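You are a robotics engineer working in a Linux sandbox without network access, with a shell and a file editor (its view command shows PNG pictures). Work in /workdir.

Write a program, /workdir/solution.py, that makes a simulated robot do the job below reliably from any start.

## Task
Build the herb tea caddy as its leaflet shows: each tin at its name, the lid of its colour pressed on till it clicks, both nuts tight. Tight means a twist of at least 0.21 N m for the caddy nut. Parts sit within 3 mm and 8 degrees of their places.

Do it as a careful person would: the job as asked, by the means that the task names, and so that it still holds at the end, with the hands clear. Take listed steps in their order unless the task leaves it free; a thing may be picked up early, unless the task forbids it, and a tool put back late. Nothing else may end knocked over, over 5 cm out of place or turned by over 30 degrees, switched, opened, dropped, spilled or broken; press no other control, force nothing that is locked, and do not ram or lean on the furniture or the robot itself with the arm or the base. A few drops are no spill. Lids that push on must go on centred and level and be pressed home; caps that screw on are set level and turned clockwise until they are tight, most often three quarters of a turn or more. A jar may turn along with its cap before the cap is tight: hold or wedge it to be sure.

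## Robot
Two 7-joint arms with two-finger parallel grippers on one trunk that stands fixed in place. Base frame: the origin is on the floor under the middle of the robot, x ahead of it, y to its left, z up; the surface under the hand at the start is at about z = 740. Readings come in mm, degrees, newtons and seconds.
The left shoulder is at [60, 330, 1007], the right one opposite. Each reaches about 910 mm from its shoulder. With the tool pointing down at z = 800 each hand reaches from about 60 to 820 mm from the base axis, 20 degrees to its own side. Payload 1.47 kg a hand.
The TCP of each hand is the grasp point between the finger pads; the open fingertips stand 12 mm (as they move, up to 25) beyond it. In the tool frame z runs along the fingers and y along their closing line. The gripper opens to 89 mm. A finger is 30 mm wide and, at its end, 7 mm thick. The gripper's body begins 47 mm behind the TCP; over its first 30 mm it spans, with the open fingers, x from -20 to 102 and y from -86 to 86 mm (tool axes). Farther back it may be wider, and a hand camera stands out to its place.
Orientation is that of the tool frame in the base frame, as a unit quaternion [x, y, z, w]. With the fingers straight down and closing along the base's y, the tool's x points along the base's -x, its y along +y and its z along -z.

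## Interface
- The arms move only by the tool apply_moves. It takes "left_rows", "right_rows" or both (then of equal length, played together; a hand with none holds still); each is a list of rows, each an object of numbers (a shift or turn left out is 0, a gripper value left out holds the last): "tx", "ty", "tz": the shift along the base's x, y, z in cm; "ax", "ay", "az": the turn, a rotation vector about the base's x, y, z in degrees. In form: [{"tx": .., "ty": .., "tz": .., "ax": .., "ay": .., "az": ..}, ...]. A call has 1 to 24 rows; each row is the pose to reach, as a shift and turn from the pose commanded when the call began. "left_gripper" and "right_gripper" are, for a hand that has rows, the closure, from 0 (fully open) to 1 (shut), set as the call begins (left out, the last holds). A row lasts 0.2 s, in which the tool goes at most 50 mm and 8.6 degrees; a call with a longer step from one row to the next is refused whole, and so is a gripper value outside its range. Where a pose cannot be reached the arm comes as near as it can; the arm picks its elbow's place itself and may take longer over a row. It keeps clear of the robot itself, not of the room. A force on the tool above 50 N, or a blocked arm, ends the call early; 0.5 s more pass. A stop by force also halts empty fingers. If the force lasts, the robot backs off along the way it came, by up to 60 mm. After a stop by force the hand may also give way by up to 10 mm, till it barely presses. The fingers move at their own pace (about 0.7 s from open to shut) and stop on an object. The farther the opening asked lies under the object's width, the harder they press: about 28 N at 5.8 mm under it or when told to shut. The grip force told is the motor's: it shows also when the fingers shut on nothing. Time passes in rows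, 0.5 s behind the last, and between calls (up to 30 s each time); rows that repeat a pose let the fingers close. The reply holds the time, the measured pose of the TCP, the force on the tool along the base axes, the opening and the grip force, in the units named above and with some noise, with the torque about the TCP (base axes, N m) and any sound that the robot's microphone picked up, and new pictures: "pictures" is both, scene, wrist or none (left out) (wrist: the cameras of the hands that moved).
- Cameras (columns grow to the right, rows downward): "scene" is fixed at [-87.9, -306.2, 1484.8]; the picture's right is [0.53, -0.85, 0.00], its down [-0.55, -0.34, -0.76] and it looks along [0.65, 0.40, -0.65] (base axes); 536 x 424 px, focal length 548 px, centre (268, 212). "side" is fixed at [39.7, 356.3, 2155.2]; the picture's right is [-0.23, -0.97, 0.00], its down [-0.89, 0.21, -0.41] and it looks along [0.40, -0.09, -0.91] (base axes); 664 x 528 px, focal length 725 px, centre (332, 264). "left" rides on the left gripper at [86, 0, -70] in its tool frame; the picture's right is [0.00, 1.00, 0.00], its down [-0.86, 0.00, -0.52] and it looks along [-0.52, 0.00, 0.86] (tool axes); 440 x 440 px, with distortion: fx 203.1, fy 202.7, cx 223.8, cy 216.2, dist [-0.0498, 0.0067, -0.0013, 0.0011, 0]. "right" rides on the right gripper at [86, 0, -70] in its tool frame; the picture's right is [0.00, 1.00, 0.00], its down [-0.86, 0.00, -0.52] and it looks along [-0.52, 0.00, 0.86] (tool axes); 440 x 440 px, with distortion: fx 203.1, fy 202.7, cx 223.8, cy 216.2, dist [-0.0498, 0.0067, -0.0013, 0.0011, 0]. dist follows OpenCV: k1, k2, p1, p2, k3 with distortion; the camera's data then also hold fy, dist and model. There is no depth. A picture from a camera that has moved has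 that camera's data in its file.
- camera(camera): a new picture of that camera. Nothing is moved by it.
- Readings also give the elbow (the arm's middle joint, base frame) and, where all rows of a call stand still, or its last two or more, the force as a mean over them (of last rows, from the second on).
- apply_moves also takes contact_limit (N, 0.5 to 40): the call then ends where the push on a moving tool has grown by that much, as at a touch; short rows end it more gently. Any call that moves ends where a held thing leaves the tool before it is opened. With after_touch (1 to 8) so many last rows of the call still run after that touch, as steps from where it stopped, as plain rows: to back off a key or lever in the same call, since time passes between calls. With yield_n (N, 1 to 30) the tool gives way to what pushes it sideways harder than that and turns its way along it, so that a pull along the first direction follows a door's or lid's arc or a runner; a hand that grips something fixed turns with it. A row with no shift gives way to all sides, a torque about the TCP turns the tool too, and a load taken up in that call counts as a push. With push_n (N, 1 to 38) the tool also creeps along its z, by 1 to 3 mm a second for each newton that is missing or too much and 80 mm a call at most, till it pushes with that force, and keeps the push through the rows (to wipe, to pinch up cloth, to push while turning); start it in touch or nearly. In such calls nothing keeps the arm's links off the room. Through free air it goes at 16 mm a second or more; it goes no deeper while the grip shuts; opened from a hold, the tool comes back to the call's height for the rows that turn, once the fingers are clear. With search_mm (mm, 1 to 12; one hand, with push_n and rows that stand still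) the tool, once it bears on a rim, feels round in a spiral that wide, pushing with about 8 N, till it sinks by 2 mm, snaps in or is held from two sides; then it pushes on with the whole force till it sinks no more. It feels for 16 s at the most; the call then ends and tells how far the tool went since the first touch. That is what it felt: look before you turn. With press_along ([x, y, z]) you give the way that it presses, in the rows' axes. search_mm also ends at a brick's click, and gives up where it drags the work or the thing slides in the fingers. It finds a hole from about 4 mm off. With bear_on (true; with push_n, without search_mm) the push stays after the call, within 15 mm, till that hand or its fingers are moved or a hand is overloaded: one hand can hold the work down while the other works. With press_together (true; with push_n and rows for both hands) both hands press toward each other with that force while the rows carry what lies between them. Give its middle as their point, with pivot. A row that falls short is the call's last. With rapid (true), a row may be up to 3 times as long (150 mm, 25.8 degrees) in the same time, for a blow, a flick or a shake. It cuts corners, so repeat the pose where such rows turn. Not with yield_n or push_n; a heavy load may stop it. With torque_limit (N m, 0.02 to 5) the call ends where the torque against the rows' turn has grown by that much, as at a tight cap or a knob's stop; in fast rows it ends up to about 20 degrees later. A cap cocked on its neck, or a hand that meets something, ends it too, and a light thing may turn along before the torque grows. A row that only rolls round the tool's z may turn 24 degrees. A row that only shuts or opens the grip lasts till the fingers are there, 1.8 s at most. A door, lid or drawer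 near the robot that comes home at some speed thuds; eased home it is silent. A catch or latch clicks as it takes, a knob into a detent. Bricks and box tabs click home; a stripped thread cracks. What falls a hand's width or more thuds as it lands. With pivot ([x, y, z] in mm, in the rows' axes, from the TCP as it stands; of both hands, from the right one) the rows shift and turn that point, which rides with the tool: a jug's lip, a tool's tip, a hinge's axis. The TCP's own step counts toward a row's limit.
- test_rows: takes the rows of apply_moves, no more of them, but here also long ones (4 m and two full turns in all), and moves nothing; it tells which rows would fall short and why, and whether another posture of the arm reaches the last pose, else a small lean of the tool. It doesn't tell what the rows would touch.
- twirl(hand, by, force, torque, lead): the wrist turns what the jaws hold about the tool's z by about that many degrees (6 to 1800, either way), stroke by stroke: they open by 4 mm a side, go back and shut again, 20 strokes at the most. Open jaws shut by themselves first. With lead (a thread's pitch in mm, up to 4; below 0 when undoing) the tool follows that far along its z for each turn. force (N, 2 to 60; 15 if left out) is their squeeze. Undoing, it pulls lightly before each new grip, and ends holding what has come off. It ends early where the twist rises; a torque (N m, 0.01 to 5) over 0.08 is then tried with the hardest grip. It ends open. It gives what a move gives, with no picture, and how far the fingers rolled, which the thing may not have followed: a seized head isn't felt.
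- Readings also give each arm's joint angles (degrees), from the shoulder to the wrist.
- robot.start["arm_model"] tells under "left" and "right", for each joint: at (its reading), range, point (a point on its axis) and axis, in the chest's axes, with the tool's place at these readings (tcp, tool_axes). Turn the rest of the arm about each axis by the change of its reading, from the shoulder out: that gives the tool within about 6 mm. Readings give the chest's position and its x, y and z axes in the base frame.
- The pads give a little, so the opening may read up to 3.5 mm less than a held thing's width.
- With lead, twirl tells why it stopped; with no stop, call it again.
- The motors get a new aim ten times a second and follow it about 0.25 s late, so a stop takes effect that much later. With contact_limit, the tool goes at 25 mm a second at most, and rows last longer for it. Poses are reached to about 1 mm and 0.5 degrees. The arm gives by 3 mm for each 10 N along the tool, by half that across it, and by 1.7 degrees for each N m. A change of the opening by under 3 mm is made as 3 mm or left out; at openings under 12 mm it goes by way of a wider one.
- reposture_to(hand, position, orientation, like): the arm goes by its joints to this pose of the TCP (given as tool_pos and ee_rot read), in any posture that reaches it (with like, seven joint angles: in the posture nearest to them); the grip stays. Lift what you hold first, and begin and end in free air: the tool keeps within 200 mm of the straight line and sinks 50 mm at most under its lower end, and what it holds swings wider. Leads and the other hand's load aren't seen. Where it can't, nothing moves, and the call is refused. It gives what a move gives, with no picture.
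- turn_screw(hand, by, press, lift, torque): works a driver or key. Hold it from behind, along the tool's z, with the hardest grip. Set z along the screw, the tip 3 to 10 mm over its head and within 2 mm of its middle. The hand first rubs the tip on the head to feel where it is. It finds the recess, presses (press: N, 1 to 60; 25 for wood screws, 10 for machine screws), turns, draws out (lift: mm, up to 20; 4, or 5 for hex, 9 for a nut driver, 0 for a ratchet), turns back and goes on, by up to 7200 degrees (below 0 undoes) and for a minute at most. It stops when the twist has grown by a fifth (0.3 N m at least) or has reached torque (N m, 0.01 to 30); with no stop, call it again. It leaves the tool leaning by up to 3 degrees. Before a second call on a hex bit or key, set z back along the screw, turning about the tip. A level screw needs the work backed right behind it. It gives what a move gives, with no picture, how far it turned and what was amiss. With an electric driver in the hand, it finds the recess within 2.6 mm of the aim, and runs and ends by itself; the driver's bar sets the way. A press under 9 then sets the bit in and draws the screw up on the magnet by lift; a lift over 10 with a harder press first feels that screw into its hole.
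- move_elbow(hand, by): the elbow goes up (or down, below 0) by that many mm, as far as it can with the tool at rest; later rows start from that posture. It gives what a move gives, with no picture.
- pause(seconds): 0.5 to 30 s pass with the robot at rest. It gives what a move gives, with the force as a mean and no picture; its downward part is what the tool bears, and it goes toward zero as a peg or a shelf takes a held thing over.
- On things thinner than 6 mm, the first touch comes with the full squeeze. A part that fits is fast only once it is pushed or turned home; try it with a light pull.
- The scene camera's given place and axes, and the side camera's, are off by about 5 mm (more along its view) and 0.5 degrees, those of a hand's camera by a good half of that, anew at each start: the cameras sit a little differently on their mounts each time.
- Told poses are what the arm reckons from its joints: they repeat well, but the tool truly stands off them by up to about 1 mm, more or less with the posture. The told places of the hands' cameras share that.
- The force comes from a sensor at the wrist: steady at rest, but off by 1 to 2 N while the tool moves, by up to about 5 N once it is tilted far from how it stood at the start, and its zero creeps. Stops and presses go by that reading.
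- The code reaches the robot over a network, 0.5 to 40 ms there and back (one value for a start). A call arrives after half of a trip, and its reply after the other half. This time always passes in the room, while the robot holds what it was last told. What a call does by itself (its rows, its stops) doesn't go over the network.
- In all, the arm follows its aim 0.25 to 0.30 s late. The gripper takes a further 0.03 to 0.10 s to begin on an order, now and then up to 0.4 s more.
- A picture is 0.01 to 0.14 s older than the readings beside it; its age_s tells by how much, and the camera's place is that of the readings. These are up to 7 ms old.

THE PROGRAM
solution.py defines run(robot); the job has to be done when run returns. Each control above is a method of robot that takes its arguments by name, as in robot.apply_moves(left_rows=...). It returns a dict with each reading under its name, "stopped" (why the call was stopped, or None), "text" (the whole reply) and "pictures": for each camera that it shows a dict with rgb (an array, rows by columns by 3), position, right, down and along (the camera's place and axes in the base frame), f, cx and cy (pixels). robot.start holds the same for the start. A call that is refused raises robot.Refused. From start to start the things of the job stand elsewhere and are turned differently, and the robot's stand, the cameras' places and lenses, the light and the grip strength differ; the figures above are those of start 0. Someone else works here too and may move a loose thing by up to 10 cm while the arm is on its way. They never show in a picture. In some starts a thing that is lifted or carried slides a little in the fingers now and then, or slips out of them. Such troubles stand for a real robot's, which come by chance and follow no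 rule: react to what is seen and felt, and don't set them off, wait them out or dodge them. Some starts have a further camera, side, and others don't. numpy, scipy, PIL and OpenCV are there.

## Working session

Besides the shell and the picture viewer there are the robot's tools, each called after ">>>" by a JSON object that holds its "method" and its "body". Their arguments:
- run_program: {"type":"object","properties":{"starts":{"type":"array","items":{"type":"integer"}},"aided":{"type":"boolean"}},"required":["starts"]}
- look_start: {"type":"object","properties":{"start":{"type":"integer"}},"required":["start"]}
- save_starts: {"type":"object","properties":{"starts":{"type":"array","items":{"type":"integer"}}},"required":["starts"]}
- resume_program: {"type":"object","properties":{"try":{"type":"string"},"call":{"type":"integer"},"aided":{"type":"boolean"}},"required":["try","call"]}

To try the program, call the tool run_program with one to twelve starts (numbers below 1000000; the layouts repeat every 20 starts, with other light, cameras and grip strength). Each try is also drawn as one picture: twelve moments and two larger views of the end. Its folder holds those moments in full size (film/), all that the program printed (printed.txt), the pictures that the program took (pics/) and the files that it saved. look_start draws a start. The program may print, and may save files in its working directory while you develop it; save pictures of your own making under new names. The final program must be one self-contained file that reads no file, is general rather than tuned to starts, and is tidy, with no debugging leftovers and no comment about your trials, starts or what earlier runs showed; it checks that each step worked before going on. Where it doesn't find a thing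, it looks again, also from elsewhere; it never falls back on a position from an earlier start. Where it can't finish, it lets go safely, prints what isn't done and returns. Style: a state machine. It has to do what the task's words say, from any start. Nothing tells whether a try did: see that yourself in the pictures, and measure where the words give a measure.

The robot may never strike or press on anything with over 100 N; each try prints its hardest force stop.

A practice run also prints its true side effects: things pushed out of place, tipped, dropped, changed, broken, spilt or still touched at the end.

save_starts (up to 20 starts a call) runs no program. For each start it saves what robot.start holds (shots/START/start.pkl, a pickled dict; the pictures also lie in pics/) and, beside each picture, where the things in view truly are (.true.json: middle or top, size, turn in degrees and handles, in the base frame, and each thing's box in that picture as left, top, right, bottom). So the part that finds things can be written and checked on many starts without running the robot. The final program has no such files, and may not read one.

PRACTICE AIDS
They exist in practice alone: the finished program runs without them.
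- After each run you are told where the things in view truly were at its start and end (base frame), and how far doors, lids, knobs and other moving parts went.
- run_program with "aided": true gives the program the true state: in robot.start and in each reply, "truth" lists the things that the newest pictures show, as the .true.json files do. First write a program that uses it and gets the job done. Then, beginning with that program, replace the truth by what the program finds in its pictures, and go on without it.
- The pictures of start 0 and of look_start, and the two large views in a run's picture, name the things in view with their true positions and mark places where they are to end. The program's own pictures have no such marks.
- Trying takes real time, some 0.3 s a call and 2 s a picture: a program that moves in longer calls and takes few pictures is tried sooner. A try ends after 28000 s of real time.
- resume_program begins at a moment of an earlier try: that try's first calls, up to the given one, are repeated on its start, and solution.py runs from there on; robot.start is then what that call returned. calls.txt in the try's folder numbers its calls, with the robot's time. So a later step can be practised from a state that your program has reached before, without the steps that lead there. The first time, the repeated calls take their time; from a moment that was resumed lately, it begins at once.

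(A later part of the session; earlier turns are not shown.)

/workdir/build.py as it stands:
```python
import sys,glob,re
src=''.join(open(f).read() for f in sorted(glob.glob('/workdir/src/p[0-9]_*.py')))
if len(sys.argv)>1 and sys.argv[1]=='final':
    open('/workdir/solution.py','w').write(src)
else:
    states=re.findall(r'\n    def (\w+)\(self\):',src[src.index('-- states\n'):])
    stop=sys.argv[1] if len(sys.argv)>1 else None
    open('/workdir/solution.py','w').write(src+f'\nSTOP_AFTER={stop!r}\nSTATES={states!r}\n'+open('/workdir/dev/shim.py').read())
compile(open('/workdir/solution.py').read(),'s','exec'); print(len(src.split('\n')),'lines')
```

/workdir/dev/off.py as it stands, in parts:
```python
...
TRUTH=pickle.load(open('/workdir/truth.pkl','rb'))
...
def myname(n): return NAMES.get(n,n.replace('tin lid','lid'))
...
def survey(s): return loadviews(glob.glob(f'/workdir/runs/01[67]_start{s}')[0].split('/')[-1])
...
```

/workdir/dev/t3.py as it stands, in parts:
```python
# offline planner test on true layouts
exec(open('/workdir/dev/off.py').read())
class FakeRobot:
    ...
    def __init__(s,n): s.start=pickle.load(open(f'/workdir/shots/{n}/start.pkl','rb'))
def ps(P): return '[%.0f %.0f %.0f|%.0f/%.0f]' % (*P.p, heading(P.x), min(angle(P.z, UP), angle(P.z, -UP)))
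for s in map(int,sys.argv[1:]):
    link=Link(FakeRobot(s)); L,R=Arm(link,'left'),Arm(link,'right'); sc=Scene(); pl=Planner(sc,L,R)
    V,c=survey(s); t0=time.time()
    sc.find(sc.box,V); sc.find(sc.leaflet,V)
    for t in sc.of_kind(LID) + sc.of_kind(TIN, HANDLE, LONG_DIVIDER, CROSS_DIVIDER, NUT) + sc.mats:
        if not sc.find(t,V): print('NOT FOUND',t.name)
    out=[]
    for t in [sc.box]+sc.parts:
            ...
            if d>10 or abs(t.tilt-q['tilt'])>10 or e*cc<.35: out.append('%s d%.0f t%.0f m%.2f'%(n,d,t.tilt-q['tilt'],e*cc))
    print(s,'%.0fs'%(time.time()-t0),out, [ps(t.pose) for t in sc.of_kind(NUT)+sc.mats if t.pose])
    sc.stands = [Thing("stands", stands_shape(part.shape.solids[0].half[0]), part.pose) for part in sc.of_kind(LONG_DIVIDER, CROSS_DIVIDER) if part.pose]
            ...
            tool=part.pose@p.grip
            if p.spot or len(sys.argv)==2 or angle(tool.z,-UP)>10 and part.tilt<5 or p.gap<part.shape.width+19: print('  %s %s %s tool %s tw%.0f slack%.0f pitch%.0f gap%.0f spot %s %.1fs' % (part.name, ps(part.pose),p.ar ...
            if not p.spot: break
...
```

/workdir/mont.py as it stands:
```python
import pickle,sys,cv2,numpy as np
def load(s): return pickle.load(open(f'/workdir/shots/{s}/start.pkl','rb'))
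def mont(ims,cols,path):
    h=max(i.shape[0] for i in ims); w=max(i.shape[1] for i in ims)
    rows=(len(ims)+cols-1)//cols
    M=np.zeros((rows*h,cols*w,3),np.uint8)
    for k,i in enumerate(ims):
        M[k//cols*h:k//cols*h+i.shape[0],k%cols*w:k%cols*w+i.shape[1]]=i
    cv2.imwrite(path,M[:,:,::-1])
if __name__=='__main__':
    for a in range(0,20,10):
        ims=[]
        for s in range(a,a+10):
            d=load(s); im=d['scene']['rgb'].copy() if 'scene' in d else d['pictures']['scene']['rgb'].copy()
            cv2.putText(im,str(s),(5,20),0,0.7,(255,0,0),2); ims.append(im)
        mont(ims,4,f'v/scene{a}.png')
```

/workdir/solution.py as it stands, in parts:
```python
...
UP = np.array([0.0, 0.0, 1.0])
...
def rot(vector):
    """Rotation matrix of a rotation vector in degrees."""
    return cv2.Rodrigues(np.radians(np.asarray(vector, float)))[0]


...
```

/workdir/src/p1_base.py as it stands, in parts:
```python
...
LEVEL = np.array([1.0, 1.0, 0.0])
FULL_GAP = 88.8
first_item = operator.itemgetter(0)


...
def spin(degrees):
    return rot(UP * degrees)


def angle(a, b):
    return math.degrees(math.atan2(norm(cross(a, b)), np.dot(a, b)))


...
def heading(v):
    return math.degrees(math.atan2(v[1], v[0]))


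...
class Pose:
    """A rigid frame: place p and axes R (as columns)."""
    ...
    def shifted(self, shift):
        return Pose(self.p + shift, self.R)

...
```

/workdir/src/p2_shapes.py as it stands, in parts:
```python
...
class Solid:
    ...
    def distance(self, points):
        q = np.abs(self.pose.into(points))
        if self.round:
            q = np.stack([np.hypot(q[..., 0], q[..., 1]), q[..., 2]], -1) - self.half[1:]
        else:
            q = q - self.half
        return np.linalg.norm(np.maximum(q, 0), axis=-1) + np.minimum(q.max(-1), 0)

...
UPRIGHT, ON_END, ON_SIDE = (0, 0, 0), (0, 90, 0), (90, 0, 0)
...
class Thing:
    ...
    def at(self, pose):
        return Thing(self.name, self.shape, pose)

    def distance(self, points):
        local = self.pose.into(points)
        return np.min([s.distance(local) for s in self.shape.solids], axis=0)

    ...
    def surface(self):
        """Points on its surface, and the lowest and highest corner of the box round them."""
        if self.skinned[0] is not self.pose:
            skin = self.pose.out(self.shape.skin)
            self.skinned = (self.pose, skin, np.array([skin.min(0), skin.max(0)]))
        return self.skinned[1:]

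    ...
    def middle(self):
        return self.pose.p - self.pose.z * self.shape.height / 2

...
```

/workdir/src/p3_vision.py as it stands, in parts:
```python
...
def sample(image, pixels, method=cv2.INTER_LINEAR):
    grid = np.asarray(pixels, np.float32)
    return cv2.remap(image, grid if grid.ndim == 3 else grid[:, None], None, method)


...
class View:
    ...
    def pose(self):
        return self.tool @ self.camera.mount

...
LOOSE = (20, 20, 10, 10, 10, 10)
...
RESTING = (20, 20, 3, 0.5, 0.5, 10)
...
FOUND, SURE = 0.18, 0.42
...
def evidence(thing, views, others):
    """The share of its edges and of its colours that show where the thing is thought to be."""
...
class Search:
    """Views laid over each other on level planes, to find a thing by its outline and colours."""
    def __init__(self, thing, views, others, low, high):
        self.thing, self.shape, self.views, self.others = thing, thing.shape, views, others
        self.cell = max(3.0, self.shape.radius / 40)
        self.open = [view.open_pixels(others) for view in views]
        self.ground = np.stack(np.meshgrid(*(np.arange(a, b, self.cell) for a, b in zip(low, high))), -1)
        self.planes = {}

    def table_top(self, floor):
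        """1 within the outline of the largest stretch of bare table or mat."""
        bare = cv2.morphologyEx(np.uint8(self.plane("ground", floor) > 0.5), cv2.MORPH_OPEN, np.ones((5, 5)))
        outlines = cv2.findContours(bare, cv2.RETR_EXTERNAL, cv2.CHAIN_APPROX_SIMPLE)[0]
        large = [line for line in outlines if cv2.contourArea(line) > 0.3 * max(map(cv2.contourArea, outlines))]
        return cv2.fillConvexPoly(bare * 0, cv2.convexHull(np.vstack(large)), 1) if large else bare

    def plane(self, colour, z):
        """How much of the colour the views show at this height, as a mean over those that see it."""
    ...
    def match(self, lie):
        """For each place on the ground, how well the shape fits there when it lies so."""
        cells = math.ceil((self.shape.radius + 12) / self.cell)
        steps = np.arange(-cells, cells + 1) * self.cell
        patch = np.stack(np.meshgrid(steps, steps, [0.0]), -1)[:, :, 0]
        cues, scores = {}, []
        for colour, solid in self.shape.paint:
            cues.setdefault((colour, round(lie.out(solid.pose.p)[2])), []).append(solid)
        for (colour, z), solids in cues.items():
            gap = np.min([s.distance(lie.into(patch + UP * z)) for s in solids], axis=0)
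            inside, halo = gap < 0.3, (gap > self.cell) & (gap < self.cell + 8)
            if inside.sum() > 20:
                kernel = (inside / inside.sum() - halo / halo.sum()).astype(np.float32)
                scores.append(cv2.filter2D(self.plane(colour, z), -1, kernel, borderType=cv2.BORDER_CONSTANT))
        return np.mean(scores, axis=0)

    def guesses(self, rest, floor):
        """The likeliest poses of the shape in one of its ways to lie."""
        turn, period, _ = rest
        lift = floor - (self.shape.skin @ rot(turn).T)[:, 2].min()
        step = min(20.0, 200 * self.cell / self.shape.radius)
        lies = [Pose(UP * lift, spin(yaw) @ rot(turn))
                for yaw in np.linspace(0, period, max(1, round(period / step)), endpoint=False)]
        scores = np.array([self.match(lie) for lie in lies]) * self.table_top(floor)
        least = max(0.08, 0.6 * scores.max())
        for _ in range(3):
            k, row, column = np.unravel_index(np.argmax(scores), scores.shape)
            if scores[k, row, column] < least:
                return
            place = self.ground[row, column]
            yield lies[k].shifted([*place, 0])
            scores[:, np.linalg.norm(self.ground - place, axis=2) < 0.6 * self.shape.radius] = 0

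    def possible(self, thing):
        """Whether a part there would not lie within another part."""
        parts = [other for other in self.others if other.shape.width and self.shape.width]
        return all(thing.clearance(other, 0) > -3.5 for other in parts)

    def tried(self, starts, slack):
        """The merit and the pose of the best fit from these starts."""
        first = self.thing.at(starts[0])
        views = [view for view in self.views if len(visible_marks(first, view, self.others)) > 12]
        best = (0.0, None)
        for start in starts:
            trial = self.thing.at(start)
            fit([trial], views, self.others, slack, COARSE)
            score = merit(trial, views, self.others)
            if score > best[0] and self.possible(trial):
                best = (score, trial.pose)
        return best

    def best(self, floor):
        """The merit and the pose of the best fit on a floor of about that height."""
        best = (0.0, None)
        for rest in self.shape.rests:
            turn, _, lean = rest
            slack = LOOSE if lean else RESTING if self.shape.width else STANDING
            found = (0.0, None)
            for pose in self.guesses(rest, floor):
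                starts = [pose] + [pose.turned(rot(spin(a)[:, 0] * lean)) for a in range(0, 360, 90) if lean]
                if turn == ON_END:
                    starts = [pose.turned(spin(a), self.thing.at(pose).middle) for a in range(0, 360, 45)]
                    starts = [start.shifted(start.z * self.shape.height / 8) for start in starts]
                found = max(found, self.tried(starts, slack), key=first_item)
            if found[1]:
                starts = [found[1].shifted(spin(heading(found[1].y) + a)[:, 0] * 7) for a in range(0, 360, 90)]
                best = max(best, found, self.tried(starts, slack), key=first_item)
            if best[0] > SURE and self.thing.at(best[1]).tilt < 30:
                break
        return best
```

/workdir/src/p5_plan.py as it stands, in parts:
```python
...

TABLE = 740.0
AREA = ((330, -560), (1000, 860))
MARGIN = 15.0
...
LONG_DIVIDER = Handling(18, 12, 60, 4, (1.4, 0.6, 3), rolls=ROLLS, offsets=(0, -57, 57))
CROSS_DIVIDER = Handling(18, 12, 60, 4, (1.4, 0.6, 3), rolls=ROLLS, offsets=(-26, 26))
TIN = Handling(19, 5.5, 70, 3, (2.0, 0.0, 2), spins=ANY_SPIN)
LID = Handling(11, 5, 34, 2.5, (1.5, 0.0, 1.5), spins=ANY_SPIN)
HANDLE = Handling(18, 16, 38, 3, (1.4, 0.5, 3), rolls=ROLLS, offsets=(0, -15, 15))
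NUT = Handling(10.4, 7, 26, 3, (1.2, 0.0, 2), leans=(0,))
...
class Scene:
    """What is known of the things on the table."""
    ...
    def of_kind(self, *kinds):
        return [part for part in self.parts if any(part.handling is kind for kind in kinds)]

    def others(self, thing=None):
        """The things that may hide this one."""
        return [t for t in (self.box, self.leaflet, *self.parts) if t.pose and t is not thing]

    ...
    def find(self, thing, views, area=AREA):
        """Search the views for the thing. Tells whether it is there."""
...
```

```bash
cd /workdir && python - <<'E'
s=open('/workdir/src/p3_vision.py').read()
a=s.index('    def possible('); b=s.index('    def tried(')
s=s[:a]+'''    def possible(self, thing):
        """Whether a part there would not lie within another part."""
        core = (thing.surface()[0] + thing.middle) / 2
        return all((other.distance(core) < 0).mean() < 0.2 for other in self.others if other.shape.width)

'''+s[b:]
open('/workdir/src/p3_vision.py','w').write(s)
E
cat > dev/t2.py <<'E'
exec(open('/workdir/dev/off.py').read())
def ps(P): return '[%.0f %.0f %.0f|%.0f/%.0f]' % (*P.p, heading(P.x), min(angle(P.z, UP), angle(P.z, -UP)))
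for s,c in ((5,'orange'),(9,'orange'),(16,'orange'),(19,'blue')):
    V,cams=survey(s); sc=Scene(); sc.find(sc.box,V); sc.find(sc.leaflet,V)
    for t in sc.of_kind(LID): sc.find(t,V)
    t=[p for p in sc.parts if p.name==c+' tin'][0]; q=[q for q in TRUTH[s] if myname(q['name'])==t.name][0]; print(s,q['centre'])
    S=Search(t,V,sc.others(t),*AREA)
    for rest in t.shape.rests:
        for g in S.guesses(rest,746):
            m,P=S.tried([g],LOOSE); print('  ',ps(g),'%.2f'%S.match(Pose(g.p*UP,g.R))[int(round((g.p[1]+560)/3)),int(round((g.p[0]-330)/3))],'%.2f'%m,P and ps(P))
    sco=S.match(Pose(UP*806)); r,cc=int((q['centre'][1]+560)/3),int((q['centre'][0]-330)/3); print('  at truth',sco[r-2:r+3,cc-2:cc+3].max(), [S.plane(*k)[r,cc] for k in (('orange',772),('tinted',806))])
    if c=='blue':
        P=Pose(np.array(q['centre'])+[0,-30,0],spin(-90)@rot(ON_END)); print(S.tried([P],RESTING)[0],evidence(t.at(S.tried([P],RESTING)[1]),V,S.others))
E
export OMP_NUM_THREADS=1 OPENBLAS_NUM_THREADS=1; python dev/t2.py
```

```text
5 [638.0, -5.0, 779.0]
   [825 100 806|0/0] 0.35 0.16 [825 97 813|0/10]
   [624 -212 806|0/0] 0.34 0.00 None
   [810 268 806|0/0] 0.34 0.11 [812 266 805|-0/7]
   [393 493 769|0/90] 0.53 0.27 [383 493 750|-180/67]
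   [390 -293 769|-9/90] 0.50 0.25 [384 -287 756|177/75]
   [390 -377 769|9/90] 0.48 0.17 [385 -384 760|-176/74]
  at truth 0.3011523 [np.float32(0.36144578), np.float32(0.9638554)]
9 [669.0, -100.0, 779.0]
   [753 -119 806|0/0] 0.29 0.00 None
   [786 -209 806|0/0] 0.28 0.02 [785 -207 805|-0/1]
   [672 -101 806|0/0] 0.28 0.36 [667 -97 811|-0/2]
   [975 685 769|-92/90] 0.42 0.23 [966 687 769|88/73]
   [975 -464 769|92/90] 0.41 0.19 [982 -469 770|58/90]
   [435 -374 769|0/90] 0.41 0.18 [432 -370 767|-178/83]
  at truth 0.2757065 [np.float32(0.23719878), np.float32(0.9589041)]
16 [673.0, -18.0, 779.0]
   [882 109 806|0/0] 0.32 0.15 [884 107 805|-0/4]
   [627 616 806|0/0] 0.31 0.10 [627 614 811|-0/12]
   [858 283 806|0/0] 0.31 0.18 [863 282 798|-0/9]
   [975 -380 769|92/90] 0.41 0.18 [976 -386 767|-88/66]
   [852 244 769|-102/90] 0.40 0.16 [857 243 764|-96/90]
   [891 265 769|-18/90] 0.40 0.13 [887 269 772|-18/88]
  at truth 0.26578328 [np.float32(0.2824177), np.float32(0.9638554)]
19 [629.0, -273.0, 763.0]
   [630 -251 806|0/0] 0.39 0.20 [627 -253 805|-0/7]
   [708 -17 806|0/0] 0.31 0.00 None
   [627 -101 806|0/0] 0.30 0.11 [625 -99 806|-0/1]
   [627 -287 769|-92/90] 0.64 0.29 [631 -288 761|99/90]
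   [627 -218 769|92/90] 0.64 0.21 [632 -229 752|-90/77]
   [594 -257 769|-175/90] 0.63 0.11 [593 -254 767|-177/85]
  at truth 0.15398695 [np.float32(0.0), np.float32(0.0)]
0.4194654208900284 (np.float64(0.656934306569343), np.float32(0.6385196))
```

```bash
cd /workdir && python - <<'E'
s=open('/workdir/src/p3_vision.py').read()
s=s.replace('''        return np.mean(scores, axis=0)

    def guesses''','''        return scores[0] * np.mean([0.3 + 0.7 * score.clip(0) for score in scores[1:]] or [1.0], axis=0)

    def guesses''')
s=s.replace('''        lies = [Pose(UP * lift, spin(yaw) @ rot(turn))
                for yaw in''','''        lie = Pose(UP * lift + rot(turn)[:, 2] * LEVEL * self.shape.height / 2, rot(turn))
        lies = [Pose(R=spin(yaw)) @ lie for yaw in''')
s=s.replace("least = max(0.08, 0.6 * scores.max())","least = max(0.04, 0.45 * scores.max())")
s=s.replace('''                    starts = [start.shifted(start.z * self.shape.height / 8) for start in starts]''','''                    starts += [start.shifted(start.z * self.shape.height / 4) for start in starts]''')
s=s.replace('''        return cv2.fillConvexPoly(bare * 0, cv2.convexHull(np.vstack(large)), 1) if large else bare''','''        if large:
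            cv2.fillConvexPoly(bare, cv2.convexHull(np.vstack(large)), 1)
        return cv2.erode(bare, np.ones((13, 13)))''')
s=s.replace('''"""1 within the outline of the largest stretch of bare table or mat."""''','''"""1 well within the outline of the largest stretches of bare table or mat."""''')
s=s.replace('''        if large:
            cv2.fillConvexPoly(bare, cv2.convexHull(np.vstack(large)), 1)
        return cv2.erode(bare, np.ones((13, 13)))''','''        top = np.zeros_like(bare)
        if large:
            cv2.fillConvexPoly(top, cv2.convexHull(np.vstack(large)), 1)
        return cv2.erode(top, np.ones((13, 13)))''')
s=s.replace('''        self.planes = {}

    def table_top(self, floor):''','''        self.planes = {}
        self.table = self.table_top()

    def table_top(self):''').replace('self.plane("ground", floor)','self.plane("ground", TABLE)').replace("* self.table_top(floor)","* self.table")
s=s.replace('''        """Whether a part there would not lie within another part."""
''','''        """Whether it would lie on the table there, and not within a part."""
        if not sample(self.table, [(thing.middle[:2] - self.ground[0, 0]) / self.cell], cv2.INTER_NEAREST):
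            return False
''')
open('/workdir/src/p3_vision.py','w').write(s)
s=open('/workdir/src/p5_plan.py').read()
s=s.replace("TABLE = 740.0\n","")
open('/workdir/src/p5_plan.py','w').write(s)
s=open('/workdir/src/p1_base.py').read()
s=s.replace("FULL_GAP = 88.8\n","FULL_GAP = 88.8\nTABLE = 740.0\n")
open('/workdir/src/p1_base.py','w').write(s)
s=open('/workdir/dev/t3.py').read()
s=s.replace("for t in sc.of_kind(NUT)+sc.mats if t.pose","for t in [sc.leaflet]+sc.of_kind(NUT)+sc.mats if t.pose")
s=s.replace("    V,c=survey(s); t0=time.time()\n    sc.find(sc.box,V); sc.find(sc.leaflet,V)\n    for t in sc.of_kind(LID) + sc.of_kind(TIN, HANDLE, LONG_DIVIDER, CROSS_DIVIDER, NUT) + sc.mats:\n        if not sc.find(t,V): print('NOT FOUND',t.name)\n",
"""    V,c=survey(s); t0=time.time(); ALL=[sc.box,sc.leaflet]+sc.of_kind(LID) + sc.of_kind(TIN, HANDLE, LONG_DIVIDER, CROSS_DIVIDER, NUT) + sc.mats
    if os.environ.get('CACHED'):
        for t,(n,p,R) in zip(ALL,pickle.load(open(f'/workdir/dev/all{s}.pkl','rb'))): t.pose=None if p is None else Pose(p,R)
    else:
        for t in ALL:
            if not sc.find(t,V): print('NOT FOUND',t.name)
        pickle.dump([(t.name,t.pose and t.pose.p,t.pose and t.pose.R) for t in ALL],open(f'/workdir/dev/all{s}.pkl','wb'))
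""").replace("# offline planner test on true layouts","import os")
s=s.replace("if p.spot or len(sys.argv)==2 or","if len(sys.argv)==2 or part.tilt>40 or it>1 or")
s=s.replace("angle(tool.z,-UP)>10 and part.tilt<5 or ","")
open('/workdir/dev/t3.py','w').write(s)
E
export OMP_NUM_THREADS=1 OPENBLAS_NUM_THREADS=1;  (python dev/t3.py 5 8 3 1 2 10 > v/o1.txt 2>&1 & python dev/t3.py 9 19 6 18 13 16 > v/o2.txt 2>&1; wait); cat v/o1.txt v/o2.txt
```

```text
5 54s [] ['[795 253 740|3/0]', '[484 468 761|-0/0]', '[431 509 760|0/0]', '[578 509 746|-0/0]', '[586 -98 748|0/0]']
  !! there is no way to take the yellow tin
8 65s [] ['[793 170 745|-2/0]', '[469 366 760|0/0]', '[495 421 760|-0/0]', '[586 461 746|0/0]', '[587 -148 747|-0/0]']
  !! there is no way to take the green tin
3 57s ['orange tin d3 t3 m0.34'] ['[807 211 740|-3/0]', '[448 505 763|0/0]', '[453 416 764|0/0]', '[571 509 749|-1/0]', '[582 -96 750|-0/0]']
1 59s [] ['[770 244 745|2/0]', '[493 470 767|-0/0]', '[464 412 767|0/0]', '[577 509 752|2/1]', '[584 -98 748|0/0]']
2 56s ['yellow tin d24 t90 m0.34', 'orange tin d4 t8 m0.33', 'pink lid d3 t12 m0.51'] ['[848 152 748|-4/0]', '[480 431 768|0/0]', '[766 -280 761|-53/90]', '[634 406 753|-0/0]', '[636 -198 750|0/0]']
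  shift [-9.4  3.5  0. ] 8.0
  !! there is no way to take the yellow tin
  !! there is no way to take the second nut
10 63s [] ['[849 220 745|-0/0]', '[541 511 759|0/0]', '[535 567 759|-0/0]', '[649 572 747|1/0]', '[631 -51 749|-0/0]']
  shift [-9.9  1.7  0. ] 0.0
9 56s [] ['[847 60 739|4/0]', '[526 311 767|0/0]', '[482 428 765|0/0]', '[629 409 752|0/0]', '[633 -204 748|2/0]']
  shift [-41.2  18.2   0. ] 0.0
  green lid [515 -210 759|-0/2] left tool [513 -211 773|30/6] tw260 slack19 pitch8 gap61 spot None 0.5s
19 56s [] ['[816 184 743|-2/0]', '[470 520 756|0/0]', '[467 419 757|-0/0]', '[586 505 743|-1/0]', '[587 -98 748|0/0]']
  blue tin [633 -304 759|-89/89] right tool [632 -282 772|92/25] tw267 slack141 pitch64 gap66 spot [468 -177 772|-159/90] 5.0s
  blue tin [468 -177 772|-159/90] right tool [485 -171 783|21/42] tw180 slack395 pitch48 gap66 spot [459 84 800|-29/0] 0.3s
  blue tin [459 84 800|-29/0] left tool [459 84 804|-29/0] tw183 slack249 pitch0 gap66 spot None 0.3s
6 49s ['long divider d11 t0 m0.79', 'cross divider d10 t1 m0.84', 'handle d10 t-0 m0.51'] ['[813 193 753|0/0]', '[548 484 773|0/0]', '[518 415 772|-0/0]', '[635 510 759|-0/0]', '[633 -101 748|0/0]']
  blue tin [667 -302 763|-89/89] right tool [667 -284 774|91/41] tw266 slack98 pitch48 gap66 spot [510 70 800|-3/0] 0.2s
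18 47s ['cross divider d68 t0 m0.53', 'blue tin d10 t-1 m0.49'] ['[816 281 740|11/0]', '[447 536 762|-0/0]', '[476 605 762|-0/0]', '[588 614 749|-0/0]', '[581 -0 743|-1/0]']
  blue tin [631 -215 757|-88/89] right tool [630 -194 770|92/25] tw259 slack145 pitch64 gap66 spot [623 -82 772|-156/90] 3.5s
  blue tin [623 -82 772|-156/90] right tool [639 -75 783|24/42] tw180 slack223 pitch48 gap66 spot [457 181 800|-23/0] 0.2s
  blue tin [457 181 800|-23/0] left tool [457 181 804|-23/0] tw178 slack293 pitch0 gap66 spot None 0.2s
13 44s [] ['[821 108 743|1/0]', '[506 471 761|0/0]', '[514 423 761|0/0]', '[629 521 748|2/0]', '[632 -97 750|-0/0]']
  shift [-9.7  2.3  0. ] 0.0
NOT FOUND leaflet
NOT FOUND handle
16 55s ['cross divider d29 t0 m0.43', 'orange tin d645 t90 m0.25'] ['[519 417 756|0/0]', '[518 487 756|-0/0]', '[635 513 741|1/0]', '[633 -99 753|0/0]']
  orange tin [640 656 774|-87/90] left tool [638 638 785|80/44] tw239 slack14 pitch48 gap66 spot [520 612 809|46/0] 0.1s
  !! there is no way to take the pink lid
  !! there is no way to take the blue lid
```

```bash
cd /workdir && wc -l src/*.py dev/*.py build.py && cat src/p1_base.py src/p2_shapes.py
```

```text
   114 src/p1_base.py
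   288 src/p2_shapes.py
   344 src/p3_vision.py
   152 src/p4_motion.py
   337 src/p5_plan.py
   438 src/p6_job.py
    27 dev/e1.py
    14 dev/e10.py
    13 dev/e11.py
    24 dev/e2.py
    23 dev/e3.py
    19 dev/e4.py
    23 dev/e5.py
    19 dev/e6.py
    17 dev/e7.py
    12 dev/e8.py
    19 dev/e9.py
    13 dev/m1.py
    12 dev/m2.py
    35 dev/m3.py
    19 dev/m4.py
    28 dev/m5.py
    36 dev/m6.py
    20 dev/m7.py
    11 dev/m8.py
    38 dev/off.py
    90 dev/shim.py
    20 dev/t1.py
    13 dev/t2.py
    38 dev/t3.py
    69 dev/xarm.py
    38 dev/xlib.py
     9 build.py
  2372 total
import functools
import itertools
import math
import operator
from dataclasses import dataclass

import cv2
import numpy as np
from scipy.spatial.transform import Rotation

UP = np.array([0.0, 0.0, 1.0])
LEVEL = np.array([1.0, 1.0, 0.0])
FULL_GAP = 88.8
TABLE = 740.0
first_item = operator.itemgetter(0)


def unit(v):
    v = np.asarray(v, float)
    return v / np.maximum(np.linalg.norm(v, axis=-1, keepdims=True), 1e-9)


def norm(v):
    return float(np.linalg.norm(v))


def rot(vector):
    """Rotation matrix of a rotation vector in degrees."""
    return cv2.Rodrigues(np.radians(np.asarray(vector, float)))[0]


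def rotvec(matrix):
    return Rotation.from_matrix(matrix).as_rotvec(degrees=True)


def spin(degrees):
    return rot(UP * degrees)


def angle(a, b):
    return math.degrees(math.atan2(norm(cross(a, b)), np.dot(a, b)))


def wrap(degrees, period=360.0):
    return (degrees + period / 2) % period - period / 2


def heading(v):
    return math.degrees(math.atan2(v[1], v[0]))


def cross(a, b):
    return np.array([a[1] * b[2] - a[2] * b[1], a[2] * b[0] - a[0] * b[2], a[0] * b[1] - a[1] * b[0]])


def swing(a, b):
    """The shortest rotation that takes direction a to direction b."""
    axis = cross(a, b)
    if norm(axis) < 1e-7:
        axis = cross(a, [1.0, 0.3, 0.1])
    return rot(axis / norm(axis) * angle(a, b))


class Pose:
    """A rigid frame: place p and axes R (as columns)."""

    def __init__(self, p=(0, 0, 0), R=None):
        self.p = np.array(p, float)
        self.R = np.eye(3) if R is None else np.array(R, float)

    def __matmul__(self, other):
        return Pose(self.p + self.R @ other.p, self.R @ other.R)

    def inverse(self):
        return Pose(-self.p @ self.R, self.R.T)

    def out(self, points):
        return np.asarray(points, float) @ self.R.T + self.p

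    def into(self, points):
        return (np.asarray(points, float) - self.p) @ self.R

    def shifted(self, shift):
        return Pose(self.p + shift, self.R)

    def turned(self, matrix, about=None):
        about = self.p if about is None else about
        return Pose(about + matrix @ (self.p - about), matrix @ self.R)

    def apart(self, other):
        """The distance to the other pose, with each degree of turn counted as a millimetre."""
        return norm(self.p - other.p) + norm(rotvec(self.R @ other.R.T))

    @property
    def x(self):
        return self.R[:, 0]

    @property
    def y(self):
        return self.R[:, 1]

    @property
    def z(self):
        return self.R[:, 2]


def downward(yaw):
    """Tool axes with the fingers down and the camera looking toward the heading yaw."""
    return spin(yaw) @ np.diag([-1.0, 1.0, -1.0])


def tip_length(gap):
    """How far the fingertips stand beyond the TCP at this opening."""
    return math.sqrt(55.0 ** 2 - (35.5 - (FULL_GAP - gap) / 2) ** 2) - 30.0


# ---------------------------------------------------------------- shapes

class Solid:
    """A block given by its half sizes or, with round=True, a drum about its z."""

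    def __init__(self, centre, half, round=False, turn=(0, 0, 0)):
        self.pose = Pose(centre, rot(turn))
        self.half = np.array(half, float)
        self.round = round

    def distance(self, points):
        q = np.abs(self.pose.into(points))
        if self.round:
            q = np.stack([np.hypot(q[..., 0], q[..., 1]), q[..., 2]], -1) - self.half[1:]
        else:
            q = q - self.half
        return np.linalg.norm(np.maximum(q, 0), axis=-1) + np.minimum(q.max(-1), 0)

    def hides(self, eye, points, margin):
        """Whether the solid, grown by margin, lies between the eye and each point."""
        start = self.pose.into(eye)
        ray = self.pose.into(points) - start + 1e-9
        half = np.maximum(self.half + margin, 0.01)
        one, two = (-half - start) / ray, (half - start) / ray
        enter, leave = np.minimum(one, two).max(-1), np.maximum(one, two).min(-1)
        if self.round:
            a, b = (ray[:, :2] ** 2).sum(-1), ray[:, :2] @ start[:2]
            root = np.sqrt(np.maximum(b * b - a * (start[:2] @ start[:2] - half[0] ** 2), 0))
            enter, leave = np.maximum(enter, (-b - root) / a), np.minimum(leave, (-b + root) / a)
        return (enter < leave) & (enter < 1) & (leave > 0)

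    def skin(self, spacing):
        """Points spread over the surface."""
        steps = [np.linspace(-h, h, max(2, math.ceil(2 * h / spacing) + 1)) for h in self.half]
        grid = np.stack(np.meshgrid(*steps), -1).reshape(-1, 3)
        grid = grid[(np.abs(grid) > self.half - 1e-6).any(1)]
        if self.round:
            grid[:, :2] = unit(grid[:, :2]) * np.abs(grid[:, :2]).max(1, keepdims=True)
        return self.pose.out(grid)


def block(x, y, z):
    """A block from its three spans; a single number stands for a span about zero."""
    spans = np.array([(-s, s) if np.isscalar(s) else s for s in (x, y, z)], float)
    return Solid(spans.mean(1), np.abs(spans[:, 1] - spans[:, 0]) / 2)


def drum(radius, low, high, x=0.0):
    return Solid((x, 0, (low + high) / 2), (radius, radius, (high - low) / 2), round=True)


def line(a, b, spacing=5.0):
    """Edge marks along a line: rows of point, direction and whether it is a bright streak."""
    a, b = np.array(a, float), np.array(b, float)
    count = max(2, round(norm(b - a) / spacing))
    shares = (np.arange(count)[:, None] + 1) / (count + 1)
    return np.hstack([a + (b - a) * shares, np.tile(unit(b - a), (count, 1)), 0 * shares])


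def ring(radius, z, count=32, x=0.0, streak=False):
    a = np.arange(count) * 2 * math.pi / count
    cos, sin = np.cos(a), np.sin(a)
    return np.stack([x + radius * cos, radius * sin, z + 0 * a, -sin, cos, 0 * a, streak + 0 * a], 1)


def rectangle(x, y, z, spacing=5.0):
    corners = [(x[0], y[0], z), (x[1], y[0], z), (x[1], y[1], z), (x[0], y[1], z)]
    return np.vstack([line(corners[i - 1], corners[i], spacing) for i in range(4)])


SIGNS = (-1, 1)
UPRIGHT, ON_END, ON_SIDE = (0, 0, 0), (0, 90, 0), (90, 0, 0)


class Shape:
    """A kind of thing, with its origin in the middle of its top and its z up.

    solids give its bulk, marks its visible edges and paint its colours. rests lists the ways it
    may lie, each as a turn, the period of its looks about the vertical and how far it may lean.
    """

    def __init__(self, solids, marks=(), paint=(), rests=(), width=None):
        self.solids, self.paint, self.rests, self.width = solids, paint, rests, width
        self.marks = np.vstack([np.zeros((0, 7)), *marks])
        corners = np.vstack([s.skin(1000) for s in solids])
        self.radius = float(np.linalg.norm(corners, axis=1).max())
        self.skin = np.vstack([s.skin(max(6, self.radius / 12)) for s in solids])
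        self.height = -float(corners[:, 2].min())
        self.round = solids[0].round
        self.spots = [(colour, s.skin(max(5, s.half.max() / 5))) for colour, s in paint]

    def edges(self, eye):
        """The marks, and the outlines that its drums show to this eye."""
        found = [self.marks]
        for s in self.solids if self.round else ():
            radius, far = s.half[0], max(norm(eye[:2]), s.half[0] + 0.1)
            for sign in SIGNS:
                way = spin(heading(eye) + sign * math.degrees(math.acos(radius / far)))[:, 0]
                foot = s.pose.p + way * radius
                found.append(line(foot - UP * s.half[2], foot + UP * s.half[2], 4.0))
        return np.vstack(found)


CELLS = {"pink": (60, 30), "green": (0, 30), "yellow": (-60, 30),
         "orange": (60, -30), "purple": (0, -30), "blue": (-60, -30)}
BOX_DEPTH = 37.0
STUD_X, STUD_TOP = 122.3, 20.0
FOOT_TOP = 7.0


def box_shape():
    solids = [block(102, 74, (-49, -BOX_DEPTH))]
    marks, paint = [], [("wood", block(102, 74, (-20, 0)))]
    for s in SIGNS:
        lug = block((s * 102, s * 136), 17.5, (-16, 0))
        solids += [block(102, (s * 56, s * 74), (-49, 0)), block((s * 86, s * 102), 74, (-49, 0)),
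                   lug, drum(3, 0, STUD_TOP, s * STUD_X)]
        paint.append(("wood", lug))
        marks += [line((-102, s * 74, 0), (102, s * 74, 0), 7),
                  line((s * 136, -17.5, 0), (s * 136, 17.5, 0))]
        for t in SIGNS:
            marks += [line((s * 102, t * 20, 0), (s * 102, t * 74, 0)),
                      line((s * 86, t * 5, 0), (s * 86, t * 56, 0)),
                      line((s * 103, t * 17.5, 0), (s * 136, t * 17.5, 0))]
    for colour, (x, y) in CELLS.items():
        near, far = math.copysign(61, y), math.copysign(73, y)
        paint.append((colour, block((x - 24, x + 24), (near + y / 20, far - y / 20), (0, 1.2))))
        marks.append(line((x - 26, math.copysign(56, y), 0), (x + 26, math.copysign(56, y), 0)))
        if colour != "orange":
            marks.append(line((x - 26, near, 1.2), (x + 26, near, 1.2), 7))
            marks += [line((x + s * 26, near, 1.2), (x + s * 26, far, 1.2), 4) for s in SIGNS]
    return Shape(solids, marks, paint, [(UPRIGHT, 360, 0)])


def divider_shape(half, top_slots):
    body = block(half, 4, (-36.5, 0))
    cuts = [-half] + [x + s * 4.3 for x in top_slots for s in SIGNS] + [half]
    marks = [rectangle(span, (-4, 4), 0, 4) for span in zip(cuts[::2], cuts[1::2])]
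    for s in SIGNS:
        marks.append(line((-half, s * 4, -36.5), (half, s * 4, -36.5), 8))
        marks += [line((t * half, s * 4, -36.5), (t * half, s * 4, 0)) for t in SIGNS]
        marks += [line((x, s * 4, -18), (x, s * 4, 0)) for x in cuts[1:-1]]
        if not top_slots:
            marks += [line((t * 4.3, s * 4, -36.5), (t * 4.3, s * 4, -18)) for t in SIGNS]
    return Shape([body], marks, [("pale", body)], [(UPRIGHT, 180, 0), (ON_SIDE, 360, 0)], 8.0)


def tin_shape(colour):
    body, neck = drum(23, -60, -8), drum(21.4, -8, 0)
    marks = [ring(20.5, -0.3, 40, streak=True), ring(23, -60), ring(23, -8.5, 24)]
    paint = [(colour, body), ("tinted", drum(18, -1, 0))]
    shape = Shape([body, neck], marks, paint, [(UPRIGHT, 0, 15), (ON_END, 360, 0)], 45.8)
    lower = drum(23, -60, -36).skin(6)
    shape.spots = [(colour, lower[lower[:, 2] < -37]), shape.spots[1], ("plain", ring(21.5, -4)[:, :3])]
    return shape


def lid_shape(colour):
    body = drum(24.4, -14, 0)
    marks = [ring(24.0, -0.3, 48), ring(24.4, -14)]
    return Shape([body], marks, [(colour, body)], [(UPRIGHT, 0, 15)], 49.0)


def nut_shape():
    body = drum(13.8, -14, 0)
    marks = [ring(13.4, -0.3), ring(13.8, -14, 20), ring(3.4, 0, 10)]
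    return Shape([body], marks, [("brass", body)], [(UPRIGHT, 0, 0), (ON_END, 180, 0)], 27.3)


def handle_shape():
    grip, foot = block(66, 9, (-14, 0)), -76.0
    solids, marks = [grip], []
    for s in SIGNS:
        solids += [block((s * 100, s * 136), 16, (-82, foot)),
                   Solid((s * 85, 0, -39), (2, 8.6, 40), turn=(0, -s * 21.3, 0))]
        marks += [rectangle((s * 100, s * 136), (-16, 16), foot, 4),
                  ring(3.3, foot, 10, s * STUD_X),
                  line((s * 72, -8.6, -2), (s * 72, 8.6, -2), 4)]
        marks += [line((-64, s * 9, z), (64, s * 9, z), 7) for z in (-1.5, -12.5)]
        marks += [line((s * 101, t * 8.6, foot), (s * 72.5, t * 8.6, -3), 7) for t in SIGNS]
    return Shape(solids, marks, [("wood", grip)], [(UPRIGHT, 180, 0)], 18.0)


def leaflet_shape():
    """A card that leans back, toward its x. Its origin is the middle of its lower edge."""
    card = Pose(R=rot((0, 30, 0)))

    def patch(y, z, half):
        return Solid(card.out((0, y, z)), half, turn=(0, 30, 0))

    corners = card.out([(0, -212, 0), (0, 212, 0), (0, 212, 302), (0, -212, 302)])
    pictures = [(152, 35, 28), (25, 40, 38), (-127, 40, 44)]
    pictures += [(y, 118, 32) for y in (152, 51, -51, -152)]
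    solids = [Solid(card.out((2, 0, 151)), (2, 212, 151), turn=(0, 30, 0)),
              block((20, 150), 208, (-5, 20))]
    marks = [line(corners[i - 1], corners[i], 10) for i in range(4)]
    paint = [("tinted", patch(y, z, (6, half, 12))) for y, z, half in pictures]
    return Shape(solids, marks, paint, [(UPRIGHT, 360, 0)])


def mat_shape(x, y):
    body = block(x, y, (-9, 0))
    return Shape([body], [rectangle((-x, x), (-y, y), 0, 8)], [("mat", body)], [(UPRIGHT, 180, 0)])


def stands_shape(half):
    """The small blocks between which a divider stands at first."""
    solids = [block((x - 8, x + 8), 13, (-36.5, -23)) for x in (-0.64 * half, 0.64 * half)]
    return Shape(solids)


def gripper_solids(gap):
    """The hand in the tool's frame, from the fingertips to the wrist."""
    tip, side = tip_length(gap), gap / 2
    solids = []
    for s in SIGNS:
        solids += [block(15, (s * side, s * (side + 7)), (tip - 18, tip)),
                   block(15, (s * side, s * (side + 11)), (tip - 43, tip - 18)),
                   block(17, (s * side, s * (side + 24)), (tip - 62, tip - 43)),
                   block(20, (0, s * (side + 42)), (-85, min(-40, tip - 62)))]
    return solids + [block((-30, 36), 54, (-170, -47)), drum(52, -300, -170),
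                     block((36, 102), 22, (-112, -57))]


@functools.cache
def hand_shape(gap):
    return Shape(gripper_solids(gap))


def hand(tool, gap):
    return Thing("hand", hand_shape(round(gap)), tool)


class Thing:
    """A shape at a pose, with the views that have shown it there."""

    def __init__(self, name, shape, pose=None):
        self.name, self.shape, self.pose = name, shape, pose
        self.views = []
        self.skinned = (None, None, None)

    def at(self, pose):
        return Thing(self.name, self.shape, pose)

    def distance(self, points):
        local = self.pose.into(points)
        return np.min([s.distance(local) for s in self.shape.solids], axis=0)

    def hides(self, eye, points, margin):
        hidden = np.zeros(len(points), bool)
        rays, toward = unit(points - eye), self.pose.p - eye
        near = toward @ toward - (rays @ toward) ** 2 < (self.shape.radius + 5) ** 2
        if near.any():
            eye, local = self.pose.into(eye), self.pose.into(points[near])
            hidden[near] = np.any([s.hides(eye, local, margin) for s in self.shape.solids], axis=0)
        return hidden

    def surface(self):
        """Points on its surface, and the lowest and highest corner of the box round them."""
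        if self.skinned[0] is not self.pose:
            skin = self.pose.out(self.shape.skin)
            self.skinned = (self.pose, skin, np.array([skin.min(0), skin.max(0)]))
        return self.skinned[1:]

    def clearance(self, other, most):
        """The room between the two things, counted up to most."""
        for a, b in ((self, other), (other, self)):
            (skin, bounds), (low, high) = a.surface(), b.surface()[1]
            if (bounds[0] > high + most).any() or (bounds[1] < low - most).any():
                break
            near = skin[((skin > low - max(most, 0)) & (skin < high + max(most, 0))).all(1)]
            if len(near):
                most = min(most, b.distance(near).min())
        return most

    @property
    def bottom(self):
        return self.surface()[1][0, 2]

    @property
    def middle(self):
        return self.pose.p - self.pose.z * self.shape.height / 2

    @property
    def tilt(self):
        return angle(self.pose.z, UP)
```

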